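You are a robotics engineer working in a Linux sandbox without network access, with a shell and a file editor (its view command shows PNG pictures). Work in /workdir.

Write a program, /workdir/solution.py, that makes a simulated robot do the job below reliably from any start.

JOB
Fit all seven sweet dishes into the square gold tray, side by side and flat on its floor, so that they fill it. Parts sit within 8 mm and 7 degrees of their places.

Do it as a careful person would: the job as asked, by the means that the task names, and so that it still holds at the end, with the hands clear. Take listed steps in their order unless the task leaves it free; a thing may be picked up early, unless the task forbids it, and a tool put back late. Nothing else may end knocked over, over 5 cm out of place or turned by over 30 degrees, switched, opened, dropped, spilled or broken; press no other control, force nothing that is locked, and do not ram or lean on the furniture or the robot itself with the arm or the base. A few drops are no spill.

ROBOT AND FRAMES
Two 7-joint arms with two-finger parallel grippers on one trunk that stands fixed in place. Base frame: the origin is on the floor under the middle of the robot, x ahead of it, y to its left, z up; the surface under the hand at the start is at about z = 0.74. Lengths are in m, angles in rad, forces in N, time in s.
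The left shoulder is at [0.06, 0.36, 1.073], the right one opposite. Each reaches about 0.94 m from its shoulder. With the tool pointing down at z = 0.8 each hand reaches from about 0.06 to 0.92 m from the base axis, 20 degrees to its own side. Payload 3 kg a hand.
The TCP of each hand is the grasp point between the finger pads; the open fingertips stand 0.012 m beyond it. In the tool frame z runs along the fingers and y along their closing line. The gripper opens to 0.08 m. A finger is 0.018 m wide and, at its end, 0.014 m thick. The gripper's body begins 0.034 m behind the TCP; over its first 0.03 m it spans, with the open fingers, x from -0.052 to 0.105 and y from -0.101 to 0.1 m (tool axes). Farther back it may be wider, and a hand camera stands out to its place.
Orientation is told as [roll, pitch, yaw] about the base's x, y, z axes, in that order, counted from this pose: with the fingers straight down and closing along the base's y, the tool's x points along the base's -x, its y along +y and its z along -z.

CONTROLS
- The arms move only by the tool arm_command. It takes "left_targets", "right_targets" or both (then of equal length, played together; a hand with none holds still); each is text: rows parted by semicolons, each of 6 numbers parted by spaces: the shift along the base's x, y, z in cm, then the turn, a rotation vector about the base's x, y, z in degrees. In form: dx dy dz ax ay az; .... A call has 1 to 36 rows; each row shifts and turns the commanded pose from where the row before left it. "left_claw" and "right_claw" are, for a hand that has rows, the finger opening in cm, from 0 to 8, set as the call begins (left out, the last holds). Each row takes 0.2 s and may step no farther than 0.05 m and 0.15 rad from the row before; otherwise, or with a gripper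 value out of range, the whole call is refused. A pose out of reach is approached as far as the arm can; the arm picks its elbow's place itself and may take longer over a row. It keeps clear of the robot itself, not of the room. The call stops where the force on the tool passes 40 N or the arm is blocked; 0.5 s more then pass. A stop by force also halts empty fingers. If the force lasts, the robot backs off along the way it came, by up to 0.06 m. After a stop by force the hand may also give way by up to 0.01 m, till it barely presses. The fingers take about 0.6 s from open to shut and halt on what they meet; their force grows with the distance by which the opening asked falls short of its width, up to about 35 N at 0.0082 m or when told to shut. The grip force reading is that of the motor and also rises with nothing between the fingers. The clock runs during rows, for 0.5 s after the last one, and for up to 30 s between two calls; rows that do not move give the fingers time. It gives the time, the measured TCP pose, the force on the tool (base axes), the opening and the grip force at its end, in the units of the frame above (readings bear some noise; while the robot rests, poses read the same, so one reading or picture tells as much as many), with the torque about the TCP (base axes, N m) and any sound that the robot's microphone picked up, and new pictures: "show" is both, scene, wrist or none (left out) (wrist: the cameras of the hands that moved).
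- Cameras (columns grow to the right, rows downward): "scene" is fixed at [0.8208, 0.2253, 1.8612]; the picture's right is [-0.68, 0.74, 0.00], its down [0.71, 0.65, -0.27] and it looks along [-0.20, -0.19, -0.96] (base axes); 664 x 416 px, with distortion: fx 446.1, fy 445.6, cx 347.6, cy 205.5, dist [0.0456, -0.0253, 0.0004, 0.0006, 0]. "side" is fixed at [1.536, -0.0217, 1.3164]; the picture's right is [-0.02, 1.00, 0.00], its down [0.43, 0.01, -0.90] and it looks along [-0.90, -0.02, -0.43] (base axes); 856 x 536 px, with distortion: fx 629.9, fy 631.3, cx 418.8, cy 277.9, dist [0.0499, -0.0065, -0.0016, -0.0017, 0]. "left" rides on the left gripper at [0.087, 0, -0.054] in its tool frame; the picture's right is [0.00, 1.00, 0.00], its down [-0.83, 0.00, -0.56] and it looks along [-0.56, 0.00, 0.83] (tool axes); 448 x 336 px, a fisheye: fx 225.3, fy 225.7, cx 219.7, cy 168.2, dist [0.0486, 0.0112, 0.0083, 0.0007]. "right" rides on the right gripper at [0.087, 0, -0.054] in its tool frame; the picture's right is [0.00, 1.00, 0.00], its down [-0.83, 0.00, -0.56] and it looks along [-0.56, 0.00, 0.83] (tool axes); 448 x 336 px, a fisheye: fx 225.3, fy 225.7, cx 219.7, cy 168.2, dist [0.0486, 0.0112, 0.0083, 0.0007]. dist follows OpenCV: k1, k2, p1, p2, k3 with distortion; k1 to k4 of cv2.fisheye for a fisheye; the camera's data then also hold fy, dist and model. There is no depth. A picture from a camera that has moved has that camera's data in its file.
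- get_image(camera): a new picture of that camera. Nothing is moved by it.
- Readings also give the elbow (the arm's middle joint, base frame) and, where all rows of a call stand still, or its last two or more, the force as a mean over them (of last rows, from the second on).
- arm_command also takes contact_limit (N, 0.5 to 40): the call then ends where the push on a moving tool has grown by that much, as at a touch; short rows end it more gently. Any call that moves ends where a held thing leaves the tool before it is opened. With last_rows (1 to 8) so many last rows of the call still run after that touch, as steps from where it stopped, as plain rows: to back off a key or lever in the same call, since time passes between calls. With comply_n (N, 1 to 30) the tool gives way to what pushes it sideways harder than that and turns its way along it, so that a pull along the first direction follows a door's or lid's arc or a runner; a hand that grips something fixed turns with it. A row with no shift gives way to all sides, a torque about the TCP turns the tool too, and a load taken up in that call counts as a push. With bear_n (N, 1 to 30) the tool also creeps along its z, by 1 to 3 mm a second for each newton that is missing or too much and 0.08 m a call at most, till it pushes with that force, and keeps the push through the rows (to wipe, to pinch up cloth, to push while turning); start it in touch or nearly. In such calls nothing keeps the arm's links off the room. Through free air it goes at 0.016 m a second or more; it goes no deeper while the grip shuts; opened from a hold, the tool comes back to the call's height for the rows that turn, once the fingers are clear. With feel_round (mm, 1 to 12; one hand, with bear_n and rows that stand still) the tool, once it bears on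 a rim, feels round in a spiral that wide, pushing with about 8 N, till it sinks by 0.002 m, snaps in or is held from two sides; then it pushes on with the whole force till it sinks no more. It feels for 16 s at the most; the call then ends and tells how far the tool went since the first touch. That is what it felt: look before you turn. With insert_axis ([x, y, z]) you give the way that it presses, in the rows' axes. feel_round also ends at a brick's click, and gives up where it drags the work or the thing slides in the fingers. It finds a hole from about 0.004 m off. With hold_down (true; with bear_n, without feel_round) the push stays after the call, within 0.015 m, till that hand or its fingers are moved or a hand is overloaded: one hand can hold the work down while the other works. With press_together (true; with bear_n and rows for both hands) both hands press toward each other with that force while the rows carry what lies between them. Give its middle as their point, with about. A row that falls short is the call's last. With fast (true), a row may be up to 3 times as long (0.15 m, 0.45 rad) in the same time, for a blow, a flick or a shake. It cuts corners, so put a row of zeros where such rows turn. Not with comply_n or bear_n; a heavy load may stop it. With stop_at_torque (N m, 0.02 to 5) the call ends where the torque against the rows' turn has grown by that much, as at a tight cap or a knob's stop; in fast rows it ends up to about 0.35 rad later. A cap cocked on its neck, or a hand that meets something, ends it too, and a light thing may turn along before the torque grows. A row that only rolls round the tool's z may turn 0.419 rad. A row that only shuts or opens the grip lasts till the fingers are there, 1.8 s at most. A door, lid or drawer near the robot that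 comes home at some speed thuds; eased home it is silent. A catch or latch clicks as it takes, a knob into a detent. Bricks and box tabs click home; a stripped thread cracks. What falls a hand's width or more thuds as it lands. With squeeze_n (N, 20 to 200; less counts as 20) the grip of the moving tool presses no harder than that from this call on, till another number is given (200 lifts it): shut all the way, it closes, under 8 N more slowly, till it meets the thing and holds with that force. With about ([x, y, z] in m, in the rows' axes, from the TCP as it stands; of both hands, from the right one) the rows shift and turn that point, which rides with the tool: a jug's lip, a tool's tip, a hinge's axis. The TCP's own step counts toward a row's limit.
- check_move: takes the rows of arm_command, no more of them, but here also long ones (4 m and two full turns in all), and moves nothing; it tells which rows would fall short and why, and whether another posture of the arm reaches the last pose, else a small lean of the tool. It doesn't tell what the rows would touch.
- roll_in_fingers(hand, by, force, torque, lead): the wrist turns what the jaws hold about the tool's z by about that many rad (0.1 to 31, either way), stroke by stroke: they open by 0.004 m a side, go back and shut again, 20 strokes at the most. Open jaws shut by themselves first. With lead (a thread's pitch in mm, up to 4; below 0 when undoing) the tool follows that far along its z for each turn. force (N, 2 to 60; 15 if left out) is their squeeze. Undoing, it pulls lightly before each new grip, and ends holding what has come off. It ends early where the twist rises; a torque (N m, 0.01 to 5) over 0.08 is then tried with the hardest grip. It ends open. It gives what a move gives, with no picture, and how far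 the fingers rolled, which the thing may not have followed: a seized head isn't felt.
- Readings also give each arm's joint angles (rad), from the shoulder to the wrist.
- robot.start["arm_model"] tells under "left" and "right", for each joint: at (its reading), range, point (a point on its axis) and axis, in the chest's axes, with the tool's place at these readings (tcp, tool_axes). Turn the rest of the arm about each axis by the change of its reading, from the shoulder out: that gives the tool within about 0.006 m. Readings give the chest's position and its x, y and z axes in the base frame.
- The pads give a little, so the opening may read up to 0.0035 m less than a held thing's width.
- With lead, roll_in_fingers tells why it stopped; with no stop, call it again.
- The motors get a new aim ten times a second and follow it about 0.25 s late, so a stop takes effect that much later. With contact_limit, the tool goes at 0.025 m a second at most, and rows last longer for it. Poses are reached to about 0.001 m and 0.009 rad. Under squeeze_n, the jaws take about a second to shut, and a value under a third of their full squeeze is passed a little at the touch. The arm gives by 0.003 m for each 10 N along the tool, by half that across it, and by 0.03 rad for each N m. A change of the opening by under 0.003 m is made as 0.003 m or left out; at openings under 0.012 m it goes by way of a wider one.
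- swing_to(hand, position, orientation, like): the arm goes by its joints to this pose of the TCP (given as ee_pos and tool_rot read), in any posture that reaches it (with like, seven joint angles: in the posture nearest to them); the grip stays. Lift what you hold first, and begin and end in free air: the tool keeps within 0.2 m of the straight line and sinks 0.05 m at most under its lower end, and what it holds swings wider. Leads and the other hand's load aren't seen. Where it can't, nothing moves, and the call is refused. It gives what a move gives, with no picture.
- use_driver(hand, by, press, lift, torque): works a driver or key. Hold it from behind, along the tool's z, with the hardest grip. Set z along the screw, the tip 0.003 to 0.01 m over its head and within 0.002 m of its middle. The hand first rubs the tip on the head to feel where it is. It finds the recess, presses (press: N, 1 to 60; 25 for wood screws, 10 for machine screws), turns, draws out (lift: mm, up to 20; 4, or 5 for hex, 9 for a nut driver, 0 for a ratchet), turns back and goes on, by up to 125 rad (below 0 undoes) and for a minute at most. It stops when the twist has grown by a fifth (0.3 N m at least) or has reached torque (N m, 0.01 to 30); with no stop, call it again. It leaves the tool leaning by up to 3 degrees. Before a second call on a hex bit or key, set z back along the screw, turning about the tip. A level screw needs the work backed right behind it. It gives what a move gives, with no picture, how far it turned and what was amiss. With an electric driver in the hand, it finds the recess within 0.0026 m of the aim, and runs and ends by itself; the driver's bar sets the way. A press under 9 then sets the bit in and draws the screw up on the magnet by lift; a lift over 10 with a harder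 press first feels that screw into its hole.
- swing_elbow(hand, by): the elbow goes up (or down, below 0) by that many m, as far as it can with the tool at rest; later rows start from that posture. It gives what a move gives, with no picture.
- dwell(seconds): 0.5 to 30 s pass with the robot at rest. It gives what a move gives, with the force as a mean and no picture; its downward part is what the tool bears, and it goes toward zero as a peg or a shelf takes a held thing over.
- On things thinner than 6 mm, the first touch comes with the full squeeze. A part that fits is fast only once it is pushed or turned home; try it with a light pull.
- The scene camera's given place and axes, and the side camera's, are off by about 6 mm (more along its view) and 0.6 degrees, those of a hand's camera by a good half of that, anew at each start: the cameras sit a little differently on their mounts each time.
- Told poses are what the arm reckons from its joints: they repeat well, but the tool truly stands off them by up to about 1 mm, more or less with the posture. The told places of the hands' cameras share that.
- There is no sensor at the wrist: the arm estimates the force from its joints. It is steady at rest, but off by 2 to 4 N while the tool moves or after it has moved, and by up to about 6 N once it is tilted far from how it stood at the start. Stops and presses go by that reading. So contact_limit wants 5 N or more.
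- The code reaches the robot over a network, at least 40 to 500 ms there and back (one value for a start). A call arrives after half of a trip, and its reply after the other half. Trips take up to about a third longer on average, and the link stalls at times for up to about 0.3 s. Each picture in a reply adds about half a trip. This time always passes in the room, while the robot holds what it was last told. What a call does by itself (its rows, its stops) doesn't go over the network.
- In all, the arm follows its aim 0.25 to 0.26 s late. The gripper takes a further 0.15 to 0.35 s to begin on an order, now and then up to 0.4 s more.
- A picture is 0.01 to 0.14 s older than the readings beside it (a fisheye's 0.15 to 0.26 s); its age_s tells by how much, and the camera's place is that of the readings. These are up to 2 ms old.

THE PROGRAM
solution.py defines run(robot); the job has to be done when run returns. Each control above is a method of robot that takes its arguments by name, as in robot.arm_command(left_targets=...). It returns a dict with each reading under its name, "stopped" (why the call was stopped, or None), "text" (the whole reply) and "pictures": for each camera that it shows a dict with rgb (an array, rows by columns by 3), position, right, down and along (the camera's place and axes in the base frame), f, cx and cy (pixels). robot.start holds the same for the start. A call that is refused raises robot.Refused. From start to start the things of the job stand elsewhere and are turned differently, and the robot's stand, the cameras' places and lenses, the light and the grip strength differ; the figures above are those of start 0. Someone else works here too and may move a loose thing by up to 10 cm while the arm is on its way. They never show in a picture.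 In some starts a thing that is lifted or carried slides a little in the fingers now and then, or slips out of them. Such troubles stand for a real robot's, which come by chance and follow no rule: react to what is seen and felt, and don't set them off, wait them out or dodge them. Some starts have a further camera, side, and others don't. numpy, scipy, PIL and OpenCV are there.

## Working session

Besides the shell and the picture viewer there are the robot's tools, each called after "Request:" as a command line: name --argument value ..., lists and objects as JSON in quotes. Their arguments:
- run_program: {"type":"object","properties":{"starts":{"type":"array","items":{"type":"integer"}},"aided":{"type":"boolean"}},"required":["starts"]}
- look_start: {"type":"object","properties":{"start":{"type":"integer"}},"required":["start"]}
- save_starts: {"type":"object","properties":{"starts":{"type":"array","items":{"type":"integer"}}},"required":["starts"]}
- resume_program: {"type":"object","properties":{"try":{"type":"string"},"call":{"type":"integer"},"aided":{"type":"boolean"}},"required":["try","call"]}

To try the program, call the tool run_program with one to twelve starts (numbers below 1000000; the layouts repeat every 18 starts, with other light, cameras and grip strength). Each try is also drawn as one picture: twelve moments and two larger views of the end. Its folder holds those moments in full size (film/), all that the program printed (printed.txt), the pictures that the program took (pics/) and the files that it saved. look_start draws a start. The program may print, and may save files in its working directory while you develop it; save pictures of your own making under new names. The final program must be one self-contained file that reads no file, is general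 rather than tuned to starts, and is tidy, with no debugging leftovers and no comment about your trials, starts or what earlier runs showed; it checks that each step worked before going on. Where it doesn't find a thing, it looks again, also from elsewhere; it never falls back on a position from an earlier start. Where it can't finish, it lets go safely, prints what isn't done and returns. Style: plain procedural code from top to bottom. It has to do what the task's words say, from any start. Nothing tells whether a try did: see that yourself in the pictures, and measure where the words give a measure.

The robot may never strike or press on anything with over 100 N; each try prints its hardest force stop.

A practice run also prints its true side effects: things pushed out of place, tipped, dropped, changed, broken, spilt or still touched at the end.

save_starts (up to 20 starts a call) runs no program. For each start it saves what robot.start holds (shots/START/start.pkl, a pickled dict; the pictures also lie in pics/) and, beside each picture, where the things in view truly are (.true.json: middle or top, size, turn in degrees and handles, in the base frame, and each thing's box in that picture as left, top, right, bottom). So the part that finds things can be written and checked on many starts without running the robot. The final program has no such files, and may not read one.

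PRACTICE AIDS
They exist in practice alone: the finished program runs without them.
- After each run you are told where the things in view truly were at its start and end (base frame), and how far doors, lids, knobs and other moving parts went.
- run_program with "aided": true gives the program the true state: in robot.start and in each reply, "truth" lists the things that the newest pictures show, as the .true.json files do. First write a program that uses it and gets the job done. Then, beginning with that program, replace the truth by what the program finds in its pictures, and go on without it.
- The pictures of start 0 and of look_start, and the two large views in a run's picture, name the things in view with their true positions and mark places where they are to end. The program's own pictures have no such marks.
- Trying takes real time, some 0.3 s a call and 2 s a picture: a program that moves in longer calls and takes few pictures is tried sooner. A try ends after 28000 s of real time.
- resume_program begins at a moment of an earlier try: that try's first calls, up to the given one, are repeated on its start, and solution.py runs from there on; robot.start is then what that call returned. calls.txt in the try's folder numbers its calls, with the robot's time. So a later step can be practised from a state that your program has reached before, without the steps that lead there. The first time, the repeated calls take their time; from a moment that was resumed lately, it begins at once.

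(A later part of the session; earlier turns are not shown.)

View /workdir/runs/008_start17/film.png

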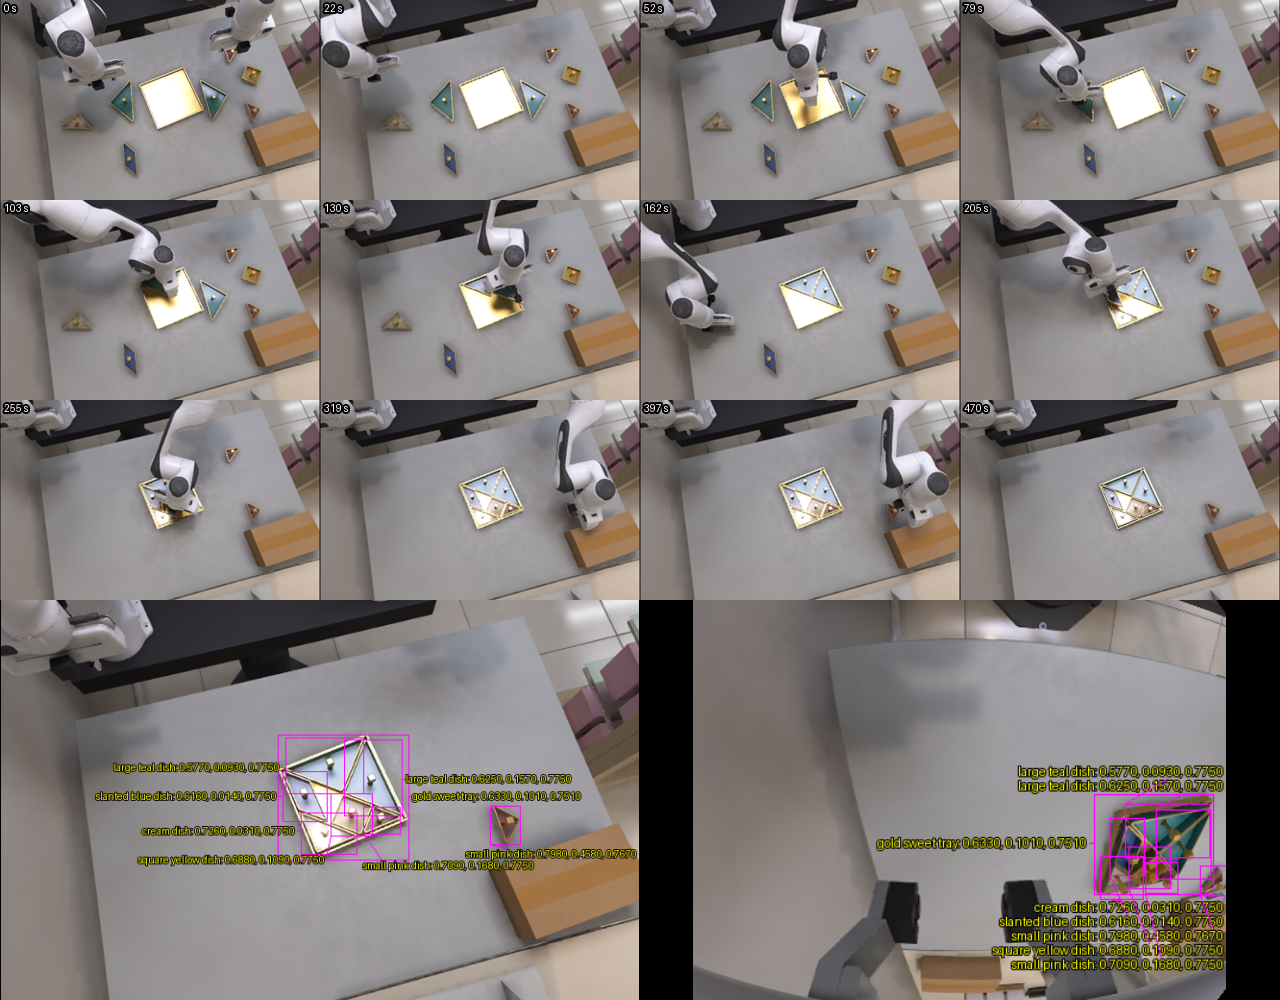

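```bash
cd /workdir && wc -l dev/core.py && sed -n 1,420p dev/core.py
```

```text
1169 dev/core.py
"""Fit the seven sweet dishes, a tangram, into the square gold tray.

The hand cameras survey the table and are calibrated on the tray. Each dish is then taken by its
knob, measured in the fingers above the tray, and lowered into the middle of the room left for it.
Poses are 4 x 4 matrices in the base frame. A dish's origin is on its underside, below the knob.
"""
import itertools

import cv2
import numpy as np
from scipy.optimize import minimize
from scipy.spatial.transform import Rotation

# ---------------------------------------------------------------- measures (m, rad)

TABLE_Z = 0.74
TRAY_HALF, TRAY_WALL, TRAY_HEIGHT, TRAY_FLOOR = 0.117, 0.004, 0.022, 0.008
DISH_HEIGHT, DISH_WALL, DISH_CORNER, DISH_PLAY = 0.025, 0.0036, 0.004, 0.001
KNOB, KNOB_Z, STEM_RADIUS, STEM_Z = 0.016, 0.046, 0.007, 0.005
UNIT = 0.055  # a quarter of the tangram's side
ROOT2 = np.sqrt(2)
CORNERS = {
    'large': [(-2, 0), (2, 0), (0, 2)],
    'medium': [(-ROOT2, 0), (ROOT2, 0), (0, ROOT2)],
    'small': [(-1, 0), (1, 0), (0, 1)],
    'square': [(0, 0), (ROOT2, 0), (ROOT2, ROOT2), (0, ROOT2)],
    'slanted': [(0, 0), (2, 0), (3, 1), (1, 1)],
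    'back-slanted': [(1, 0), (3, 0), (2, 1), (0, 1)],
}
SYMMETRY = {'large': 1, 'medium': 1, 'small': 1, 'square': 4, 'slanted': 2, 'back-slanted': 2, 'tray': 4}
# The tangram's square: kind, middle in UNITs from the tray's middle, turn in degrees.
SLOTS = [('large', -4 / 3, 0, -90), ('large', 0, 4 / 3, 180), ('medium', 4 / 3, -4 / 3, -135),
         ('slanted', -0.5, -1.5, 0), ('square', 1, 0, 45), ('small', 5 / 3, 1, 90), ('small', 0, -2 / 3, 0)]

HANDS = ('left', 'right')
SHOULDER = {'left': np.array([0.06, 0.36, 1.073]), 'right': np.array([0.06, -0.36, 1.073])}
ARM_LENGTH, WRIST_BACK, WRIST_ASIDE = 0.716, 0.207, 0.088
SPIN_MIDDLE = {'left': -np.pi / 4, 'right': np.pi / 4}  # the last joint's mid-range, from straight outward
SPIN_RANGE = 2.86
DOWN = np.diag([-1.0, 1.0, -1.0, 1.0])
PARK = {'left': (0.35, 0.42, 1.05), 'right': (0.35, -0.33, 1.05)}
# Survey poses of the tool: x, y, z, pitch.
SURVEY = {'left': [(0.48, 0.44, 0.99, 0.25), (0.73, 0.44, 0.98, 0), (0.73, 0.16, 0.98, 0), (0.48, 0.16, 0.99, 0.25)],
          'right': [(0.48, -0.31, 0.99, 0.25), (0.73, -0.31, 0.98, 0), (0.73, -0.08, 0.98, 0), (0.48, -0.08, 0.99, 0.25)]}
# The underside of the gripper's body and of its camera, in the tool frame.
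HAND_POINTS = np.array([(x, y, -0.034) for x in (-0.035, 0, 0.035) for y in np.linspace(-0.1, 0.1, 9)]
                       + [(x, y, -0.034) for x in (-0.052, 0.06, 0.085, 0.105) for y in (-0.025, 0, 0.025)])
OPENING_CM = 3.2
CARRY = TRAY_FLOOR + KNOB_Z + KNOB / 2 + 0.018  # a carried dish's underside, over the table


# ---------------------------------------------------------------- geometry

def pose_at(position=(0, 0, 0), turn=(0, 0, 0)):
    pose = np.eye(4)
    pose[:3, :3] = Rotation.from_rotvec(turn).as_matrix()
    pose[:3, 3] = position
    return pose


def flat_pose(x, y, z, yaw):
    return pose_at((x, y, z), (0, 0, yaw))


def raised(pose, by):
    return pose_at((0, 0, by)) @ pose


def inverse(pose):
    return np.linalg.inv(pose)


def apply(pose, points):
    return points @ pose[:3, :3].T + pose[:3, 3]


def turn_of(pose):
    return Rotation.from_matrix(pose[:3, :3]).as_rotvec()


def yaw_of(pose):
    return np.arctan2(-pose[0, 1], pose[1, 1])


def tilt_of(pose):
    return np.arccos(np.clip(pose[2, 2], -1, 1))


def wrap(angle, period=2 * np.pi):
    return (angle + period / 2) % period - period / 2


def apart(a, b):
    """The distance and the angle between two poses."""
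    return np.linalg.norm(a[:3, 3] - b[:3, 3]), np.linalg.norm(turn_of(inverse(a) @ b))


def at_height(points, z):
    return np.column_stack([points, np.full(len(points), z)])


def outward(polygon):
    along = np.roll(polygon, -1, 0) - polygon
    return along[:, ::-1] * (1, -1) / np.linalg.norm(along, axis=1, keepdims=True)


def inset(polygon, by):
    after = outward(polygon)
    before = np.roll(after, 1, 0)
    return polygon - by * (before + after) / (1 + (before * after).sum(1, keepdims=True))


def rounded(polygon):
    angles = np.arctan2(*outward(polygon).T[::-1])
    points = []
    for centre, before, after in zip(inset(polygon, DISH_CORNER), np.roll(angles, 1), angles):
        arc = before + np.linspace(0, 1, 4) * wrap(after - before)
        points.append(centre + DISH_CORNER * np.column_stack([np.cos(arc), np.sin(arc)]))
    return np.vstack(points)


def distance_outside(points, polygon):
    """How far each point lies outside a convex polygon; below zero within it."""
    normals = outward(polygon)
    return (points @ normals.T - (polygon * normals).sum(1)).max(1)


SQUARE = np.array([(-1.0, -1.0), (1.0, -1.0), (1.0, 1.0), (-1.0, 1.0)])
OUTLINE = {kind: inset((np.array(corners) - np.mean(corners, 0)) * UNIT, DISH_PLAY) for kind, corners in CORNERS.items()}
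OUTLINE['tray'] = SQUARE * TRAY_HALF
FOOT = {kind: rounded(polygon) for kind, polygon in OUTLINE.items()}


def footprint(kind, pose):
    return apply(pose, at_height(FOOT[kind], 0))[:, :2]


def gap_between(a, b):
    """The clear distance between two convex polygons; below zero where they overlap."""
    return max(((q @ outward(p).T).min(0) - (p * outward(p)).sum(1)).max() for p, q in ((a, b), (b, a)))


OUTER, INNER, BASE, STEM = range(4)  # a rim's two edges, the lower edge of its wall, the round foot of the knob's stem


def edge_model(kind):
    """Points on a thing's edges, each with the level direction that leads away from the gold."""
    polygon, normals = OUTLINE[kind], outward(OUTLINE[kind])
    height, wall = (TRAY_HEIGHT, TRAY_WALL) if kind == 'tray' else (DISH_HEIGHT, DISH_WALL)
    bend = np.arccos((normals * np.roll(normals, 1, 0)).sum(1))
    margin = 0.001 + 0.005 * np.tan(bend / 2)
    rows = []
    for side, (a, b, normal) in enumerate(zip(polygon, np.roll(polygon, -1, 0), normals)):
        length = np.linalg.norm(b - a)
        first, last = margin[side], length - margin[(side + 1) % len(polygon)]
        for s in np.linspace(first, last, int((last - first) / 0.003)):
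            point = a + (b - a) * s / length
            rows.append((*(point + 0.0002 * normal), height, *normal, 0, side, OUTER))
            rows.append((*(point - wall * normal), height, *-normal, 0, side, INNER))
            if kind == 'tray':
                rows.append((*(point - 0.0007 * normal), 0.0005, *normal, 0, side, BASE))
    if kind == 'square':
        for angle in np.linspace(0, 2 * np.pi, 36, endpoint=False):
            normal = np.array([np.cos(angle), np.sin(angle)])
            rows.append((*(STEM_RADIUS * normal), STEM_Z, *normal, 0, len(polygon), STEM))
    rows = np.array(rows)
    return {'point': rows[:, :3], 'fall': rows[:, 3:6], 'side': rows[:, 6], 'role': rows[:, 7]}


EDGES = {kind: edge_model(kind) for kind in OUTLINE}


# ---------------------------------------------------------------- cameras

def to_pixels(view, local):
    """The pixels of points given in the camera's own frame."""
    k = view['dist']
    if view['fisheye']:
        radius = np.hypot(local[..., 0], local[..., 1]) + 1e-12
        angle = np.minimum(np.arctan2(radius, local[..., 2]), 1.5)
        a2 = angle * angle
        xy = local[..., :2] * (angle * (1 + a2 * (k[0] + a2 * (k[1] + a2 * (k[2] + a2 * k[3])))) / radius)[..., None]
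    else:
        x, y = local[..., 0] / local[..., 2], local[..., 1] / local[..., 2]
        r2 = np.minimum(x * x + y * y, 1.5)
        gain = 1 + r2 * (k[0] + r2 * (k[1] + r2 * k[4]))
        xy = np.stack([x * gain + 2 * k[2] * x * y + k[3] * (r2 + 2 * x * x),
                       y * gain + 2 * k[3] * x * y + k[2] * (r2 + 2 * y * y)], -1)
    return xy * view['focal'] + view['centre']


def project(view, points):
    return to_pixels(view, (points - view['pose'][:3, 3]) @ view['pose'][:3, :3])


def sample(image, pixels, mode=cv2.INTER_LINEAR):
    """The image's values at an array of pixels; NaN where it shows nothing."""
    grid = pixels.reshape(len(pixels), -1, 2).astype(np.float32)
    values = cv2.remap(image, grid, None, mode, borderMode=cv2.BORDER_CONSTANT, borderValue=(np.nan,) * 3)
    return values.reshape(pixels.shape[:-1] + image.shape[2:])


def blank_out(view, points, convex=True):
    """Mark as unseen what lies behind these points of the tool's frame."""
    pixels = project(view, apply(view['tool'], np.array(points))).round().astype(np.int32)
    mask = cv2.fillPoly(np.zeros(view['image'].shape[:2], np.uint8), [cv2.convexHull(pixels) if convex else pixels], 1)
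    view['image'][cv2.dilate(mask, np.ones((3, 3), np.uint8)) > 0] = np.nan


def blank_out_hand(view):
    """Mark the gripper's body, the fingers and the lens's dark corners as unseen."""
    blank_out(view, [(0.022, y, -0.0335) for y in np.linspace(-0.13, 0.13, 15)]
              + [(0.022, y, -0.06) for y in (0.13, -0.13)], convex=False)
    for sign in (-1, 1):
        pad, back = sign * (view['width'] / 2 - 0.0005), sign * (view['width'] / 2 + 0.014)
        blank_out(view, list(itertools.product((-0.01, 0.01), (pad, back), (-0.012, 0.013))))
        blank_out(view, [(x, y + sign * dy, z) for x in (-0.012, 0.012) for y in (pad, back)
                         for dy, z in ((0.002, 0.002), (0.016, -0.018), (0.016, -0.036))])
    rows, columns = np.indices(view['image'].shape[:2])
    view['image'][np.hypot(columns - view['centre'][0], rows - view['centre'][1]) > 1.15 * view['focal'][0]] = np.nan


def aim_view(job, view):
    """Give a view its camera's calibrated place, and the picture with the table's grey as white."""
    mount = job['mount'].get(view['camera'], np.zeros(6))
    view['pose'] = view['told'] @ pose_at(mount[:3], mount[3:])
    rgb = view['rgb'].astype(np.float32)
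    pixels = rgb[::4, ::4].reshape(-1, 3)
    pixels = pixels[pixels.max(1) > np.percentile(pixels.max(1), 20)]
    colourfulness = np.ptp(pixels, axis=1) / (pixels.max(1) + 1)
    white = np.median(pixels[colourfulness <= np.percentile(colourfulness, 25)], 0)
    view['image'] = rgb / np.maximum(white, 1)
    if view['camera'] in HANDS:
        blank_out_hand(view)
    return view


def look(job, camera):
    picture = job['robot'].get_image(camera=camera)['pictures'][camera]
    told = np.eye(4)
    told[:3, :3] = Rotation.from_matrix(np.column_stack([picture[k] for k in ('right', 'down', 'along')])).as_matrix()
    told[:3, 3] = picture['position']
    view = {'camera': camera, 'told': told, 'rgb': picture['rgb'], 'dist': picture['dist'],
            'fisheye': picture['model'] == 'fisheye', 'focal': np.array([picture['f'], picture['fy']]),
            'centre': np.array([picture['cx'], picture['cy']])}
    if camera in HANDS:
        view.update(tool=tool_pose(job, camera), width=job['reading'][camera + '_width'])
    return aim_view(job, view)


# ---------------------------------------------------------------- finding outlines

CELL = 0.002


def plane_points(plane, half, cell):
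    x, y = np.meshgrid(np.arange(-half[0], half[0], cell), np.arange(-half[1], half[1], cell))
    return apply(plane, np.stack([x, y, np.zeros_like(x)], -1))


def goldness(image):
    return (image @ (0.5, 0.5, -1.0) / np.sqrt(image.mean(-1) + 0.1)).astype(np.float32)


def gold_map(views, plane, half):
    """How golden each cell of a plane looks, from the views that see it best; NaN where none does."""
    points = plane_points(plane, half, CELL)
    total, weights = np.zeros(points.shape[:2]), np.zeros(points.shape[:2])
    for view in views:
        gold = sample(goldness(view['image']), project(view, points))
        rays = view['pose'][:3, 3] - points
        weight = np.isfinite(gold) * (rays @ plane[:3, 2] / np.linalg.norm(rays, axis=-1) ** 2) ** 8
        total += weight * np.nan_to_num(gold)
        weights += weight
    return (total / np.where(weights > 0, weights, np.nan)).astype(np.float32)


def running_sums(gold, direction, border):
    """Sums along lines of the evidence for a rim that faces this way: for a step, and for a ridge."""
    rows, columns = gold.shape
    size = int(np.hypot(rows, columns)) + 4
    c, s = np.cos(direction), np.sin(direction)
    warp = np.array([[c, -s, (columns - (c - s) * size) / 2], [s, c, (rows - (s + c) * size) / 2]])
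    turned = cv2.warpAffine(gold, warp, (size, size), flags=cv2.INTER_LINEAR | cv2.WARP_INVERSE_MAP, borderValue=np.nan)
    turned = (turned + np.roll(turned, 1, 0) + np.roll(turned, -1, 0)) / 3
    outside = np.nan_to_num(np.clip((turned - np.roll(turned, -3, 1)) / 0.10, -0.5, 1), nan=0.3)
    inside = np.nan_to_num(np.clip((turned - np.roll(turned, 3, 1)) / 0.06, -0.5, 1), nan=0.3)
    warp[:, 2] += border
    return [cv2.warpAffine(np.cumsum(evidence, 0), warp, (columns + 2 * border, rows + 2 * border),
                           borderMode=cv2.BORDER_REPLICATE) for evidence in (outside, (outside + inside) / 2)]


def find_outlines(views, kinds, plane, half, count):
    """The likeliest poses, best first, of things of these kinds whose rims lie in the plane."""
    gold = gold_map(views, plane, half)
    rows, columns = gold.shape
    border = int(1.5 * TRAY_HALF / CELL)
    best = {kind: np.full(gold.shape, -1, np.float32) for kind in kinds}
    best_yaw = {kind: np.zeros(gold.shape) for kind in kinds}
    for base in np.radians(np.arange(0, 45, 3)):  # all sides run at multiples of 45 degrees
        sums = [running_sums(gold, base + eighth * np.pi / 4, border) for eighth in range(8)]
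        for kind in kinds:
            rim = inset(OUTLINE[kind], DISH_WALL / 2)
            for yaw in base + np.arange(8 // SYMMETRY[kind]) * np.pi / 4:
                corners = apply(flat_pose(0, 0, 0, yaw), at_height(rim, 0))[:, :2] / CELL
                sides = []
                for a, b, normal in zip(corners, np.roll(corners, -1, 0), outward(corners)):
                    eighth = round((np.arctan2(normal[1], normal[0]) - base) / (np.pi / 4)) % 8
                    image = sums[eighth][kind not in ('square', 'tray')]
                    length = np.linalg.norm(b - a)
                    ends = [cv2.getRectSubPix(image, (columns, rows),
                                              a + (b - a) * s / length + border + ((columns - 1) / 2, (rows - 1) / 2))
                            for s in (3.5, length - 3.5)]
                    sides.append((ends[1] - ends[0]) / np.float32(length - 7))
                score = (np.mean(sides, 0) + np.min(sides, 0)) / 2
                best_yaw[kind][score > best[kind]] = yaw
                np.maximum(best[kind], score, out=best[kind])
    found = []
    for kind in kinds:
        height = EDGES[kind]['point'][0, 2]
        for _ in range(count):
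            row, column = np.unravel_index(best[kind].argmax(), gold.shape)
            pose = plane @ flat_pose(column * CELL - half[0], row * CELL - half[1], -height, best_yaw[kind][row, column])
            found.append({'kind': kind, 'pose': pose, 'likeness': float(best[kind][row, column])})
            best[kind][max(row - 6, 0):row + 7, max(column - 6, 0):column + 7] = -1
    return sorted(found, key=lambda thing: -thing['likeness'])


# ---------------------------------------------------------------- fitting rims to pictures

def blocked(points, eye, polygon, low, high):
    """Which of the lines of sight from the points to the eye pass through an upright prism."""
    normals = np.vstack([at_height(outward(polygon), 0), (0, 0, -1), (0, 0, 1)])
    offsets = np.append((polygon * outward(polygon)).sum(1), (-low, high))
    rate = (eye - points) @ normals.T + 1e-12
    crossing = (offsets - points @ normals.T) / rate
    return np.where(rate < 0, crossing, 0).max(1).clip(0) < np.where(rate > 0, crossing, 1).min(1).clip(max=1)


def hidden(points, eye, thing, others):
    """Which points of a thing its own knob or another dish hides."""
    result = np.zeros(len(points), bool)
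    for dish in [thing] + [other for other in others if other is not thing]:
        if dish['kind'] == 'tray' or np.linalg.norm(dish['pose'][:2, 3] - thing['pose'][:2, 3]) > 0.32:
            continue
        into = inverse(dish['pose'])
        local, local_eye = apply(into, points), apply(into, eye)
        result |= blocked(local, local_eye, SQUARE * (KNOB / 2 + 0.002), KNOB_Z - 0.010, KNOB_Z + 0.010)
        result |= blocked(local, local_eye, SQUARE * 0.005, 0, KNOB_Z)
        if dish is not thing:
            result |= blocked(local, local_eye, inset(OUTLINE[dish['kind']], -0.0005), 0, DISH_HEIGHT + 0.0005)
    return result


def visible_edges(thing, view, others):
    """The points of a thing's edges that should show in a view, with the colour channels that show each."""
    edges, pose, eye = EDGES[thing['kind']], thing['pose'], view['pose'][:3, 3]
    points, fall, role = apply(pose, edges['point']), edges['fall'] @ pose[:3, :3].T, edges['role']
    rays = eye - points
    rise = np.maximum(rays @ pose[:3, 2], 1e-6)
    facing = (rays * fall).sum(1) / rise  # above zero where the wall below the edge is seen
    slant = np.linalg.norm(rays, axis=1) / rise
    use = (np.abs(facing) < 1.5) & (slant < np.where(role == STEM, 1.6, 3)) & ((role != BASE) | (facing > 0.05))
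    use &= ~hidden(points, eye, thing, others)
    over_tray = np.zeros(len(points), bool)
    for tray in (other for other in others if other['kind'] == 'tray' and thing['kind'] != 'tray'):
        behind = points - rays * ((points[:, 2] - tray['pose'][2, 3] - TRAY_HEIGHT) / rays[:, 2])[:, None]
        over_tray = np.abs(apply(inverse(tray['pose']), behind)[:, :2]).max(1) < TRAY_HALF + 0.004
    silhouette = (role == BASE) | ((role == OUTER) & (facing < 0.05))
    use &= ~(silhouette & over_tray)
    gains = np.tile((1.0, 0, 0, 0), (len(points), 1))
    if thing['kind'] == 'square':
        gains[~silhouette] = (0, 0.3, 1.5, 0)
        gains[role == STEM] = (0, 0, 0, 1)
    if thing['kind'] == 'tray':
        gains[~silhouette] = (0, 1, 0, 0)
        use &= silhouette | ((role == INNER) & (facing > 0.25))
    return points[use], fall[use], gains[use], edges['side'][use]


def colour_channels(strips):
    """Measures in which gold exceeds what lies beside it: yellowness, brightness, hue and redness."""
    red, green, blue = np.moveaxis(strips, 2, 0)
    light = np.nanmean(strips, axis=(1, 2))[:, None] + 0.15
    return np.stack([((red + green) / 2 - blue) / light, (red - 0.4 * green) / light,
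                     (red - green) / (np.abs(red - blue) + 0.02), (red - 1.3 * green) / light], 2)


def measure_edges(thing, view, others, reach):
    """For each visible edge point: its offset in pixels to the nearest fitting edge, and that one's strength."""
    points, fall, gains, side = visible_edges(thing, view, others)
    if not len(points):
        return None
    pixels = project(view, points)
    slopes = np.stack([(project(view, points + 1e-5 * axis) - pixels) / 1e-5 for axis in np.eye(3)], 2)
    along = np.einsum('nij,nj->ni', slopes, np.cross(thing['pose'][:3, 2], fall))
    along /= np.linalg.norm(along, axis=1, keepdims=True)
    across = along[:, ::-1] * (1, -1)
    across *= np.sign(np.einsum('ni,nij,nj->n', across, slopes, fall))[:, None]
    steps = np.arange(-reach - 1, reach + 1.1, 0.5)
    strip = sample(view['image'], pixels[:, None, None] + steps[:, None, None] * across[:, None, None]
                   + np.arange(-2, 3)[:, None] * along[:, None, None], cv2.INTER_CUBIC).mean(2)
    seen = np.isfinite(strip[:, len(steps) // 2 - 4:len(steps) // 2 + 5]).all((1, 2))
    if not seen.any():
        return None
    strip, rows = strip[seen], np.arange(seen.sum())
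    profile = colour_channels(strip) * gains[seen, None]
    drop = np.nan_to_num(profile[:, :-2] - profile[:, 2:]).max(2)
    before, middle, after = drop[:, :-2], drop[:, 1:-1], drop[:, 2:]
    peaks = np.where((middle >= before) & (middle > after), middle.clip(0), 0)
    k = (np.sqrt(peaks) * np.exp(-0.5 * (steps[2:-2] / reach) ** 2)).argmax(1)
    bend = np.minimum(before - 2 * middle + after, -1e-9)[rows, k]
    offset = steps[2:-2][k] + (0.25 * (before - after)[rows, k] / bend).clip(-0.5, 0.5)
    return {'point': points[seen], 'offset': offset, 'strength': peaks[rows, k], 'side': side[seen],
            'gradient': np.einsum('ni,nij->nj', across, slopes)[seen], 'pixel': pixels[seen], 'across': across[seen]}


def motion_slopes(edges, frame):
    """How each edge's offset changes as its point shifts along, and turns about, a frame's axes."""
    gradient, axes = edges['gradient'], frame[:3, :3]
```

```bash
cd /workdir && sed -n 420,820p dev/core.py
```

```text
    gradient, axes = edges['gradient'], frame[:3, :3]
    return np.hstack([gradient @ axes, np.cross(edges['point'] - frame[:3, 3], gradient) @ axes])


def fit(job, things, views, play, reaches, others, frame=None, calibrate=False):
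    """Move things, by about `play` in the axes of `frame` (else their own), till their rims lie on the edges."""
    starts = [thing['pose'] for thing in things]
    frames = [start if frame is None else frame for start in starts]
    cameras = HANDS if calibrate else ()
    sigma = np.concatenate([play] * len(things) + [(0.005,) * 3 + (0.01,) * 3] * len(cameras))
    state = np.concatenate([np.zeros(6 * len(things))] + [job['mount'][hand] for hand in cameras])
    for reach in reaches:
        normal, pull = np.diag(sigma ** -2.0), -state / sigma ** 2
        for (i, thing), view in itertools.product(enumerate(things), views):
            edges = measure_edges(thing, view, others, reach)
            if edges is None:
                continue
            slopes, index = motion_slopes(edges, frames[i] @ pose_at(state[6 * i:6 * i + 3])), 6 * i + np.arange(6)
            if view['camera'] in cameras:
                slopes = np.hstack([slopes, -motion_slopes(edges, view['pose'])])
                index = np.append(index, 6 * (len(things) + cameras.index(view['camera'])) + np.arange(6))
            weight = (edges['strength'] / 0.05).clip(0, 1) ** 2 / (1 + (4 * edges['offset'] / reach) ** 2)
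            normal[np.ix_(index, index)] += slopes.T @ (slopes * weight[:, None])
            pull[index] += slopes.T @ (weight * edges['offset'])
        state = state + np.linalg.solve(normal, pull)
        changes = state.reshape(-1, 6)
        for thing, start, base, change in zip(things, starts, frames, changes):
            thing['pose'] = base @ pose_at(change[:3], change[3:]) @ inverse(base) @ start
        for hand, mount in zip(cameras, changes[len(things):]):
            job['mount'][hand] = mount
            for view in views:
                if view['camera'] == hand:
                    view['pose'] = view['told'] @ pose_at(mount[:3], mount[3:])


def support(thing, views, others):
    """How well the pictures bear a pose out, from 0 to 1, and on how many edge points that rests."""
    sides, hits = [np.zeros(0)], [np.zeros(0, bool)]
    for view in views:
        edges = measure_edges(thing, view, others, 4)
        if edges is not None:
            leeway = 1 + 0.0003 * np.linalg.norm(edges['gradient'], axis=1)
            sides.append(edges['side'])
            hits.append((np.abs(edges['offset']) < leeway) & (edges['strength'] > 0.015))
    sides, hits = np.concatenate(sides), np.concatenate(hits)
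    if len(hits) < 20:
        return 0.0, len(hits)
    shares = [(hits[sides == side].sum() + 5 * hits.mean()) / ((sides == side).sum() + 5) for side in set(sides)]
    return float((hits.mean() + min(shares)) / 2), len(hits)


FIXED = 1e-6
SLIDING = np.array([0.01, 0.01, FIXED, FIXED, FIXED, 0.1])  # flat on what it stands on
RESTING = np.array([0.0006, 0.0006, FIXED, FIXED, FIXED, 0.008])
FREE = np.array([0.01, 0.01, 0.01, 0.2, 0.2, 0.1])
IN_FINGERS = np.array([0.002, 0.0003, 0.002, 0.008, 0.08, 0.008])
WIDE, NARROW = (10, 10, 7, 5, 3, 2, 2), (4, 3, 2, 2)
SURE = 0.6


def best_fit(job, kind, poses, views, play, reaches, others, frame=None):
    """Fit a thing from each of these poses; gives the result that the views bear out best."""
    things = [{'kind': kind, 'pose': pose} for pose in poses]
    for thing in things:
        fit(job, [thing], views, play, reaches, others, frame)
        thing['support'], thing['points'] = support(thing, views, others)
    return max(things, key=lambda thing: thing['support'], default={'support': 0, 'points': 0})


# ---------------------------------------------------------------- moving

def tool_pose(job, hand):
    pose = np.eye(4)
    pose[:3, :3] = Rotation.from_euler('xyz', job['reading'][hand + '_tool_rot']).as_matrix()
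    pose[:3, 3] = job['reading'][hand + '_ee_pos']
    return pose @ DOWN


def tool_down(position, yaw=0.0, pitch=0.0):
    return flat_pose(*position, yaw) @ pose_at(turn=(0, pitch, 0)) @ DOWN


def bearing(hand, pose):
    away = pose[:3, 3] - SHOULDER[hand]
    return np.arctan2(away[1], away[0]) + SPIN_MIDDLE[hand]


def spin(hand, pose):
    """About how far from its mid-range the last joint stands at a pose."""
    return wrap(yaw_of(pose) - bearing(hand, pose))


def stretch(hand, pose):
    """The distance from the shoulder to the wrist at a pose of the tool."""
    away = apply(pose, np.array([0, 0, -WRIST_BACK])) - SHOULDER[hand]
    along = away @ pose[:3, 2]
    return np.hypot(along, np.sqrt(away @ away - along ** 2) - WRIST_ASIDE)


def rows_between(hand, start, goal, step, turn_step):
    """Rows along the straight line, turning the way round that the last joint allows, and the pose they end at.

    The robot takes rows in hundredths, so each row makes up for the rounding of those before it.
    """
    swing = spin(hand, goal) + bearing(hand, goal) - spin(hand, start) - bearing(hand, start)
    lean = turn_of(flat_pose(0, 0, 0, -swing) @ goal @ inverse(start))
    shift = goal[:3, 3] - start[:3, 3]
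    count = int(max(np.linalg.norm(shift) / step, (abs(swing) + np.linalg.norm(lean)) / turn_step)) + 1
    rows, pose = [], start
    for part in np.arange(1, count + 1) / count:
        turn = turn_of(flat_pose(0, 0, 0, swing * part) @ pose_at(turn=lean * part) @ start @ inverse(pose))
        row = np.round([*(100 * (start[:3, 3] + shift * part - pose[:3, 3])), *np.degrees(turn)], 2)
        pose = pose_at(pose[:3, 3] + row[:3] / 100, turn_of(pose_at(turn=np.radians(row[3:])) @ pose))
        rows.append(' '.join(f'{value:.2f}' for value in row))
    return rows, pose


def can_follow(job, hand, poses):
    """Whether the arm can go through these poses from where it stands."""
    poses = [job['aim'][hand]] + poses
    rows = [row for a, b in zip(poses, poses[1:]) for row in rows_between(hand, a, b, 0.3, 1.0)[0]]
    return 'fall short' not in job['robot'].check_move(**{hand + '_targets': ';'.join(rows)})['text']


STILL = '0 0 0 0 0 0'


def play_rows(job, hand, rows, **options):
    """Tells whether the rows ran to their end; if not, the robot goes on from where the tool stands."""
    for first in range(0, len(rows), 36):
        job['reading'] = job['robot'].arm_command(**{hand + '_targets': ';'.join(rows[first:first + 36])}, **options)
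        if job['reading']['stopped'] or 'out of reach' in job['reading']['text']:
            job['aim'][hand] = tool_pose(job, hand)
            return False
    return True


def move(job, hand, goal, step=0.04, **options):
    """Go straight to a pose and come to rest; tells whether the tool got there."""
    rows, aim = rows_between(hand, job['aim'][hand], goal, step, 0.14)
    if not play_rows(job, hand, rows + [STILL] * 2, **options):
        return False
    error = inverse(aim) @ tool_pose(job, hand)
    job['aim'][hand] = aim @ pose_at(error[:3, 3] / 4, turn_of(error) / 4)  # wears off what a stop left over
    return np.linalg.norm(error[:3, 3]) < 0.004 and np.linalg.norm(turn_of(error)) < 0.04


def creep(job, hand, goal, step=0.002):
    """Go slowly to a pose, and stop at a touch."""
    return move(job, hand, goal, step, contact_limit=8)


def set_fingers(job, hand, opening_cm):
    play_rows(job, hand, [STILL], **{hand + '_claw': opening_cm})


def holds_knob(job, hand):
    return abs(job['reading'][hand + '_width'] - KNOB) < 0.004


def travel_height(job):
    return job['table'] + CARRY + KNOB_Z + 0.012


def rise(job, hand, height):
    pose = job['aim'][hand]
    return pose[2, 3] > height - 0.005 or move(job, hand, raised(pose, height - pose[2, 3]))


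def park(job, hand):
    if apart(job['aim'][hand], tool_down(PARK[hand]))[0] > 0.01:
        rise(job, hand, travel_height(job))
        move(job, hand, tool_down(PARK[hand]))


def travel(job, hand, goal):
    """Take a hand to a pose, above all things on the way, with the other hand out of the way."""
    park(job, HANDS[1 - HANDS.index(hand)])
    height = travel_height(job)
    if not rise(job, hand, height):
        return False
    if goal[2, 3] < height and not move(job, hand, raised(goal, height - goal[2, 3])):
        return False
    return move(job, hand, goal)


# ---------------------------------------------------------------- surveying

TABLE_HALF = (0.38, 0.68)


def table_plane(job, height):
    return pose_at((0.6, 0.04, job['table'] + height))


def others_than(job, thing):
    """The other things whose places are known."""
    return [other for other in [job['tray']] + job['dishes'] if other is not thing and not other['lost']]


def near_views(thing, views):
    return [view for view in views if np.linalg.norm(view['pose'][:2, 3] - thing['pose'][:2, 3]) < 0.36]


def clearance(thing, others):
    """The least distance, seen from above, between a thing and any of the others."""
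    foot = footprint(thing['kind'], thing['pose'])
    return min((gap_between(foot, footprint(other['kind'], other['pose'])) for other in others), default=1.0)


def sweep(job, yaw):
    """Views of the whole table from both hands."""
    views = []
    for hand in HANDS:
        for x, y, z, pitch in SURVEY[hand]:
            travel(job, hand, tool_down((x, y, z), yaw, pitch))
            views.append(look(job, hand))
    return views


def circle_tray(job):
    """Views of the tray with each hand turned various ways; they tell how the cameras sit on the hands."""
    views = []
    for hand in HANDS[::-1]:
        middle = job['tray']['pose'][:3, 3]
        for yaw, height, pitch in ((-1.3, 0.19, 0.15), (0.0, 0.15, 0.3), (1.3, 0.19, 0.15)):
            yaw += bearing(hand, job['tray']['pose']) - SPIN_MIDDLE[hand]
            travel(job, hand, tool_down(middle + (0, 0, height), yaw, pitch))
            views.append(look(job, hand))
    return views


def find_dishes(job, views):
    """The dishes that stand on the table, the surest first, no more of a kind than the set has."""
    found = [dish for dish in find_outlines(views, list(CORNERS), table_plane(job, DISH_HEIGHT), TABLE_HALF, 4)
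             if dish['likeness'] > 0.3 and clearance(dish, [job['tray']]) > -0.004]
    for dish in found:
        dish.update(best_fit(job, dish['kind'], [dish['pose']], near_views(dish, views), SLIDING, NARROW * 2, [job['tray']]))
    wanted, dishes = [kind for kind, *_ in SLOTS], []
    for dish in sorted(found, key=lambda dish: -dish['support'] - dish['likeness']):
        family = dish['kind'].replace('back-', '')
        if dish['support'] > 0.5 and family in wanted and clearance(dish, dishes) > -0.004:
            wanted.remove(family)
            dishes.append({**dish, 'lost': False, 'seated': False, 'tries': 0, 'searches': 0})
    return dishes


def find_obstacles(job, views):
    """Places where every view shows something other than the table at the height of the gripper's body."""
    points = plane_points(table_plane(job, 0.09), (0.5, 0.8), 0.01)
    golds = np.array([sample(goldness(view['image']), project(view, points)) for view in views])
    solid = np.isfinite(golds).any(0) & (np.nan_to_num(golds, nan=1).min(0) > 0.12)
    solid = cv2.morphologyEx(solid.astype(np.uint8), cv2.MORPH_CLOSE, np.ones((3, 3), np.uint8))
    solid = cv2.morphologyEx(solid, cv2.MORPH_OPEN, np.ones((7, 7), np.uint8))
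    places = points[solid > cv2.erode(solid, np.ones((3, 3), np.uint8))][:, :2]
    return places[distance_outside(places, footprint('tray', job['tray']['pose'])) > 0.04]


def survey(job, yaw):
    """Find the tray, the seven dishes and what stands in the way; tells whether all were found."""
    job.update(table=TABLE_Z, mount={hand: np.zeros(6) for hand in HANDS}, dishes=[])
    views = sweep(job, yaw)
    tray = find_outlines(views, ['tray'], table_plane(job, TRAY_HEIGHT), TABLE_HALF, 1)[0]
    if tray['likeness'] < 0.4:
        return False
    job['tray'] = tray = {**tray, 'lost': False, 'searches': 0}
    views += circle_tray(job)
    play = np.array([0.01, 0.01, 0.002, FIXED, FIXED, 0.1])
    fit(job, [tray], near_views(tray, views), play, (14, 14) + WIDE, [], calibrate=True)
    job['table'] = tray['pose'][2, 3]
    views = [aim_view(job, view) for view in views]
    job['dishes'] = find_dishes(job, views)
    things = [tray] + job['dishes']
    fit(job, things, views, play * (1, 1, 0.2, 1, 1, 1), NARROW, things, calibrate=True)
    job['table'] = tray['pose'][2, 3]
    job['obstacles'] = find_obstacles(job, views + [look(job, 'scene')])
    feet = np.vstack([footprint(thing['kind'], thing['pose']) for thing in things])
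    job['area'] = feet.min(0), feet.max(0)
    return len(job['dishes']) == len(SLOTS) and support(tray, near_views(tray, views), things)[0] > 0.75


# ---------------------------------------------------------------- keeping track

def confirm(job, thing, views, play, reaches):
    """Measure a thing anew from its last pose: True if it is there, False if not, None if the views can't tell."""
    others = others_than(job, thing)
    should_show = support(thing, views, others)[1] >= 40
    best = best_fit(job, thing['kind'], [thing['pose']], views, play, reaches, others)
    if best['support'] > SURE:
        thing['pose'] = best['pose']
        return True
    return False if should_show and best['support'] < 0.4 else None


def lose(thing):
    thing.update(lost=True, seated=False)


def shift_tray(job, pose):
    """Take a new pose for the tray; the dishes in it go along."""
    for dish in job['dishes']:
        if dish['seated']:
            dish['pose'] = pose @ inverse(job['tray']['pose']) @ dish['pose']
    job['tray']['pose'] = pose


def watch_tray(job, views):
    """Measure the tray and the dishes in it anew; tells whether none of them is missed."""
    tray, last = job['tray'], job['tray']['pose']
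    if confirm(job, tray, views, RESTING, NARROW) is False:
        print('The tray is no longer where it was.')
        lose(tray)
        return False
    pose, tray['pose'] = tray['pose'], last
    shift_tray(job, pose)
    missed = [dish for dish in job['dishes'] if dish['seated'] and confirm(job, dish, views, RESTING, NARROW) is False]
    for dish in missed:
        print(f"The {dish['kind']} dish is no longer seen in its place in the tray.")
        lose(dish)
    return not missed


def is_in_slot(job, dish):
    error = inverse(job['tray']['pose'] @ dish['slot']) @ dish['pose']
    return (np.linalg.norm(error[:2, 3]) < 0.005 and abs(error[2, 3]) < 0.003 and tilt_of(error) < 0.05
            and abs(wrap(yaw_of(error), 2 * np.pi / SYMMETRY[dish['kind']])) < 0.07)


def ground_at(job, place):
    """The height of the table at a place, or of the tray's floor."""
    in_tray = np.abs(apply(inverse(job['tray']['pose']), place)[:2]).max() < TRAY_HALF
    return job['table'] + TRAY_FLOOR * in_tray


def views_of(job, place, height, turns):
    """Views of a place, turned by these angles from straight outward: from the hand at work, else the nearer."""
    held = job['held']
    hand = held['hand'] if held else min(HANDS, key=lambda hand: np.linalg.norm(SHOULDER[hand][:2] - place[:2]))
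    away = place[:2] - SHOULDER[hand][:2]
    spot = SHOULDER[hand][:2] + away * np.clip(np.linalg.norm(away), 0.36, 0.74) / np.linalg.norm(away)
    spot[1] = np.clip(spot[1], job['area'][0][1] + 0.1, job['area'][1][1])
    views = []
    for turn in turns:
        travel(job, hand, tool_down((*spot, job['table'] + height), np.arctan2(away[1], away[0]) + turn, 0.15))
        views.append(look(job, hand))
        if held:
            blank_out(views[-1], apply(held['grip'], np.vstack([EDGES[held['kind']]['point'] * (1.1, 1.1, z) for z in (0, 1)])))
    return views


def refind_tray(job, views, place):
    """Look for the tray in views of the area round a place."""
    found = find_outlines(views, ['tray'], pose_at((*place[:2], job['table'] + TRAY_HEIGHT)), (0.3, 0.3), 3)
    best = best_fit(job, 'tray', [tray['pose'] for tray in found], views, SLIDING, WIDE, [])
    if best['support'] < SURE:
        return False
    turn = yaw_of(inverse(job['tray']['pose']) @ best['pose'])
    shift_tray(job, best['pose'] @ flat_pose(0, 0, 0, wrap(turn, np.pi / 2) - turn))
    job['tray'].update(lost=False, searches=0)
    return True


def refind_dish(job, dish, views, place):
    """Look for a dish in views of the area round a place."""
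    others = others_than(job, dish)
    poses = [found['pose'] for level in (job['table'], job['table'] + TRAY_FLOOR)
             for found in find_outlines(views, [dish['kind']], pose_at((*place[:2], level + DISH_HEIGHT)), (0.22, 0.22), 4)
             if abs(ground_at(job, found['pose'][:3, 3]) - level) < 0.001
             and clearance(found, [other for other in others if other is not job['tray']]) > -0.006]
    best = best_fit(job, dish['kind'], poses, views, SLIDING, WIDE, others)
    if best['support'] < SURE:
        return False
    dish.update(pose=best['pose'], lost=False, searches=0)
    dish['seated'] = is_in_slot(job, dish)
    return True


def search(job, thing):
    """Look for a lost thing round the place where it was last; from the second time on also on the whole table."""
    def refind(views, place):
        return refind_tray(job, views, place) if thing is job['tray'] else refind_dish(job, thing, views, place)

    thing['searches'] += 1
    turns = (-0.7, 0.7) if thing['searches'] == 1 else (-1.4, 0, 1.4)
    if refind(views_of(job, thing['pose'][:3, 3], 0.21, turns), thing['pose'][:3, 3]):
        return True
    if thing['searches'] == 1 or job['held']:
        return False
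    views = sweep(job, 0.4 * (thing['searches'] - 2))
    return any(refind(views, np.array([x, y])) for x in (0.42, 0.6, 0.78) for y in (-0.4, -0.18, 0.04, 0.26, 0.48))


# ---------------------------------------------------------------- planning

def slot_poses(job, quarter_turns):
    """The seven slots in the tray's frame: mirrored to suit the slanted dish, and turned."""
    mirror = -1 if any(dish['kind'] == 'back-slanted' for dish in job['dishes']) else 1
    spread = 1 + (TRAY_HALF - TRAY_WALL - 2 * UNIT) / (2 * UNIT) / 2
    return [(kind, flat_pose(0, 0, 0, quarter_turns * np.pi / 2)
             @ flat_pose(mirror * x * UNIT * spread, y * UNIT * spread, TRAY_FLOOR, mirror * np.radians(yaw)))
            for kind, x, y, yaw in SLOTS]
```

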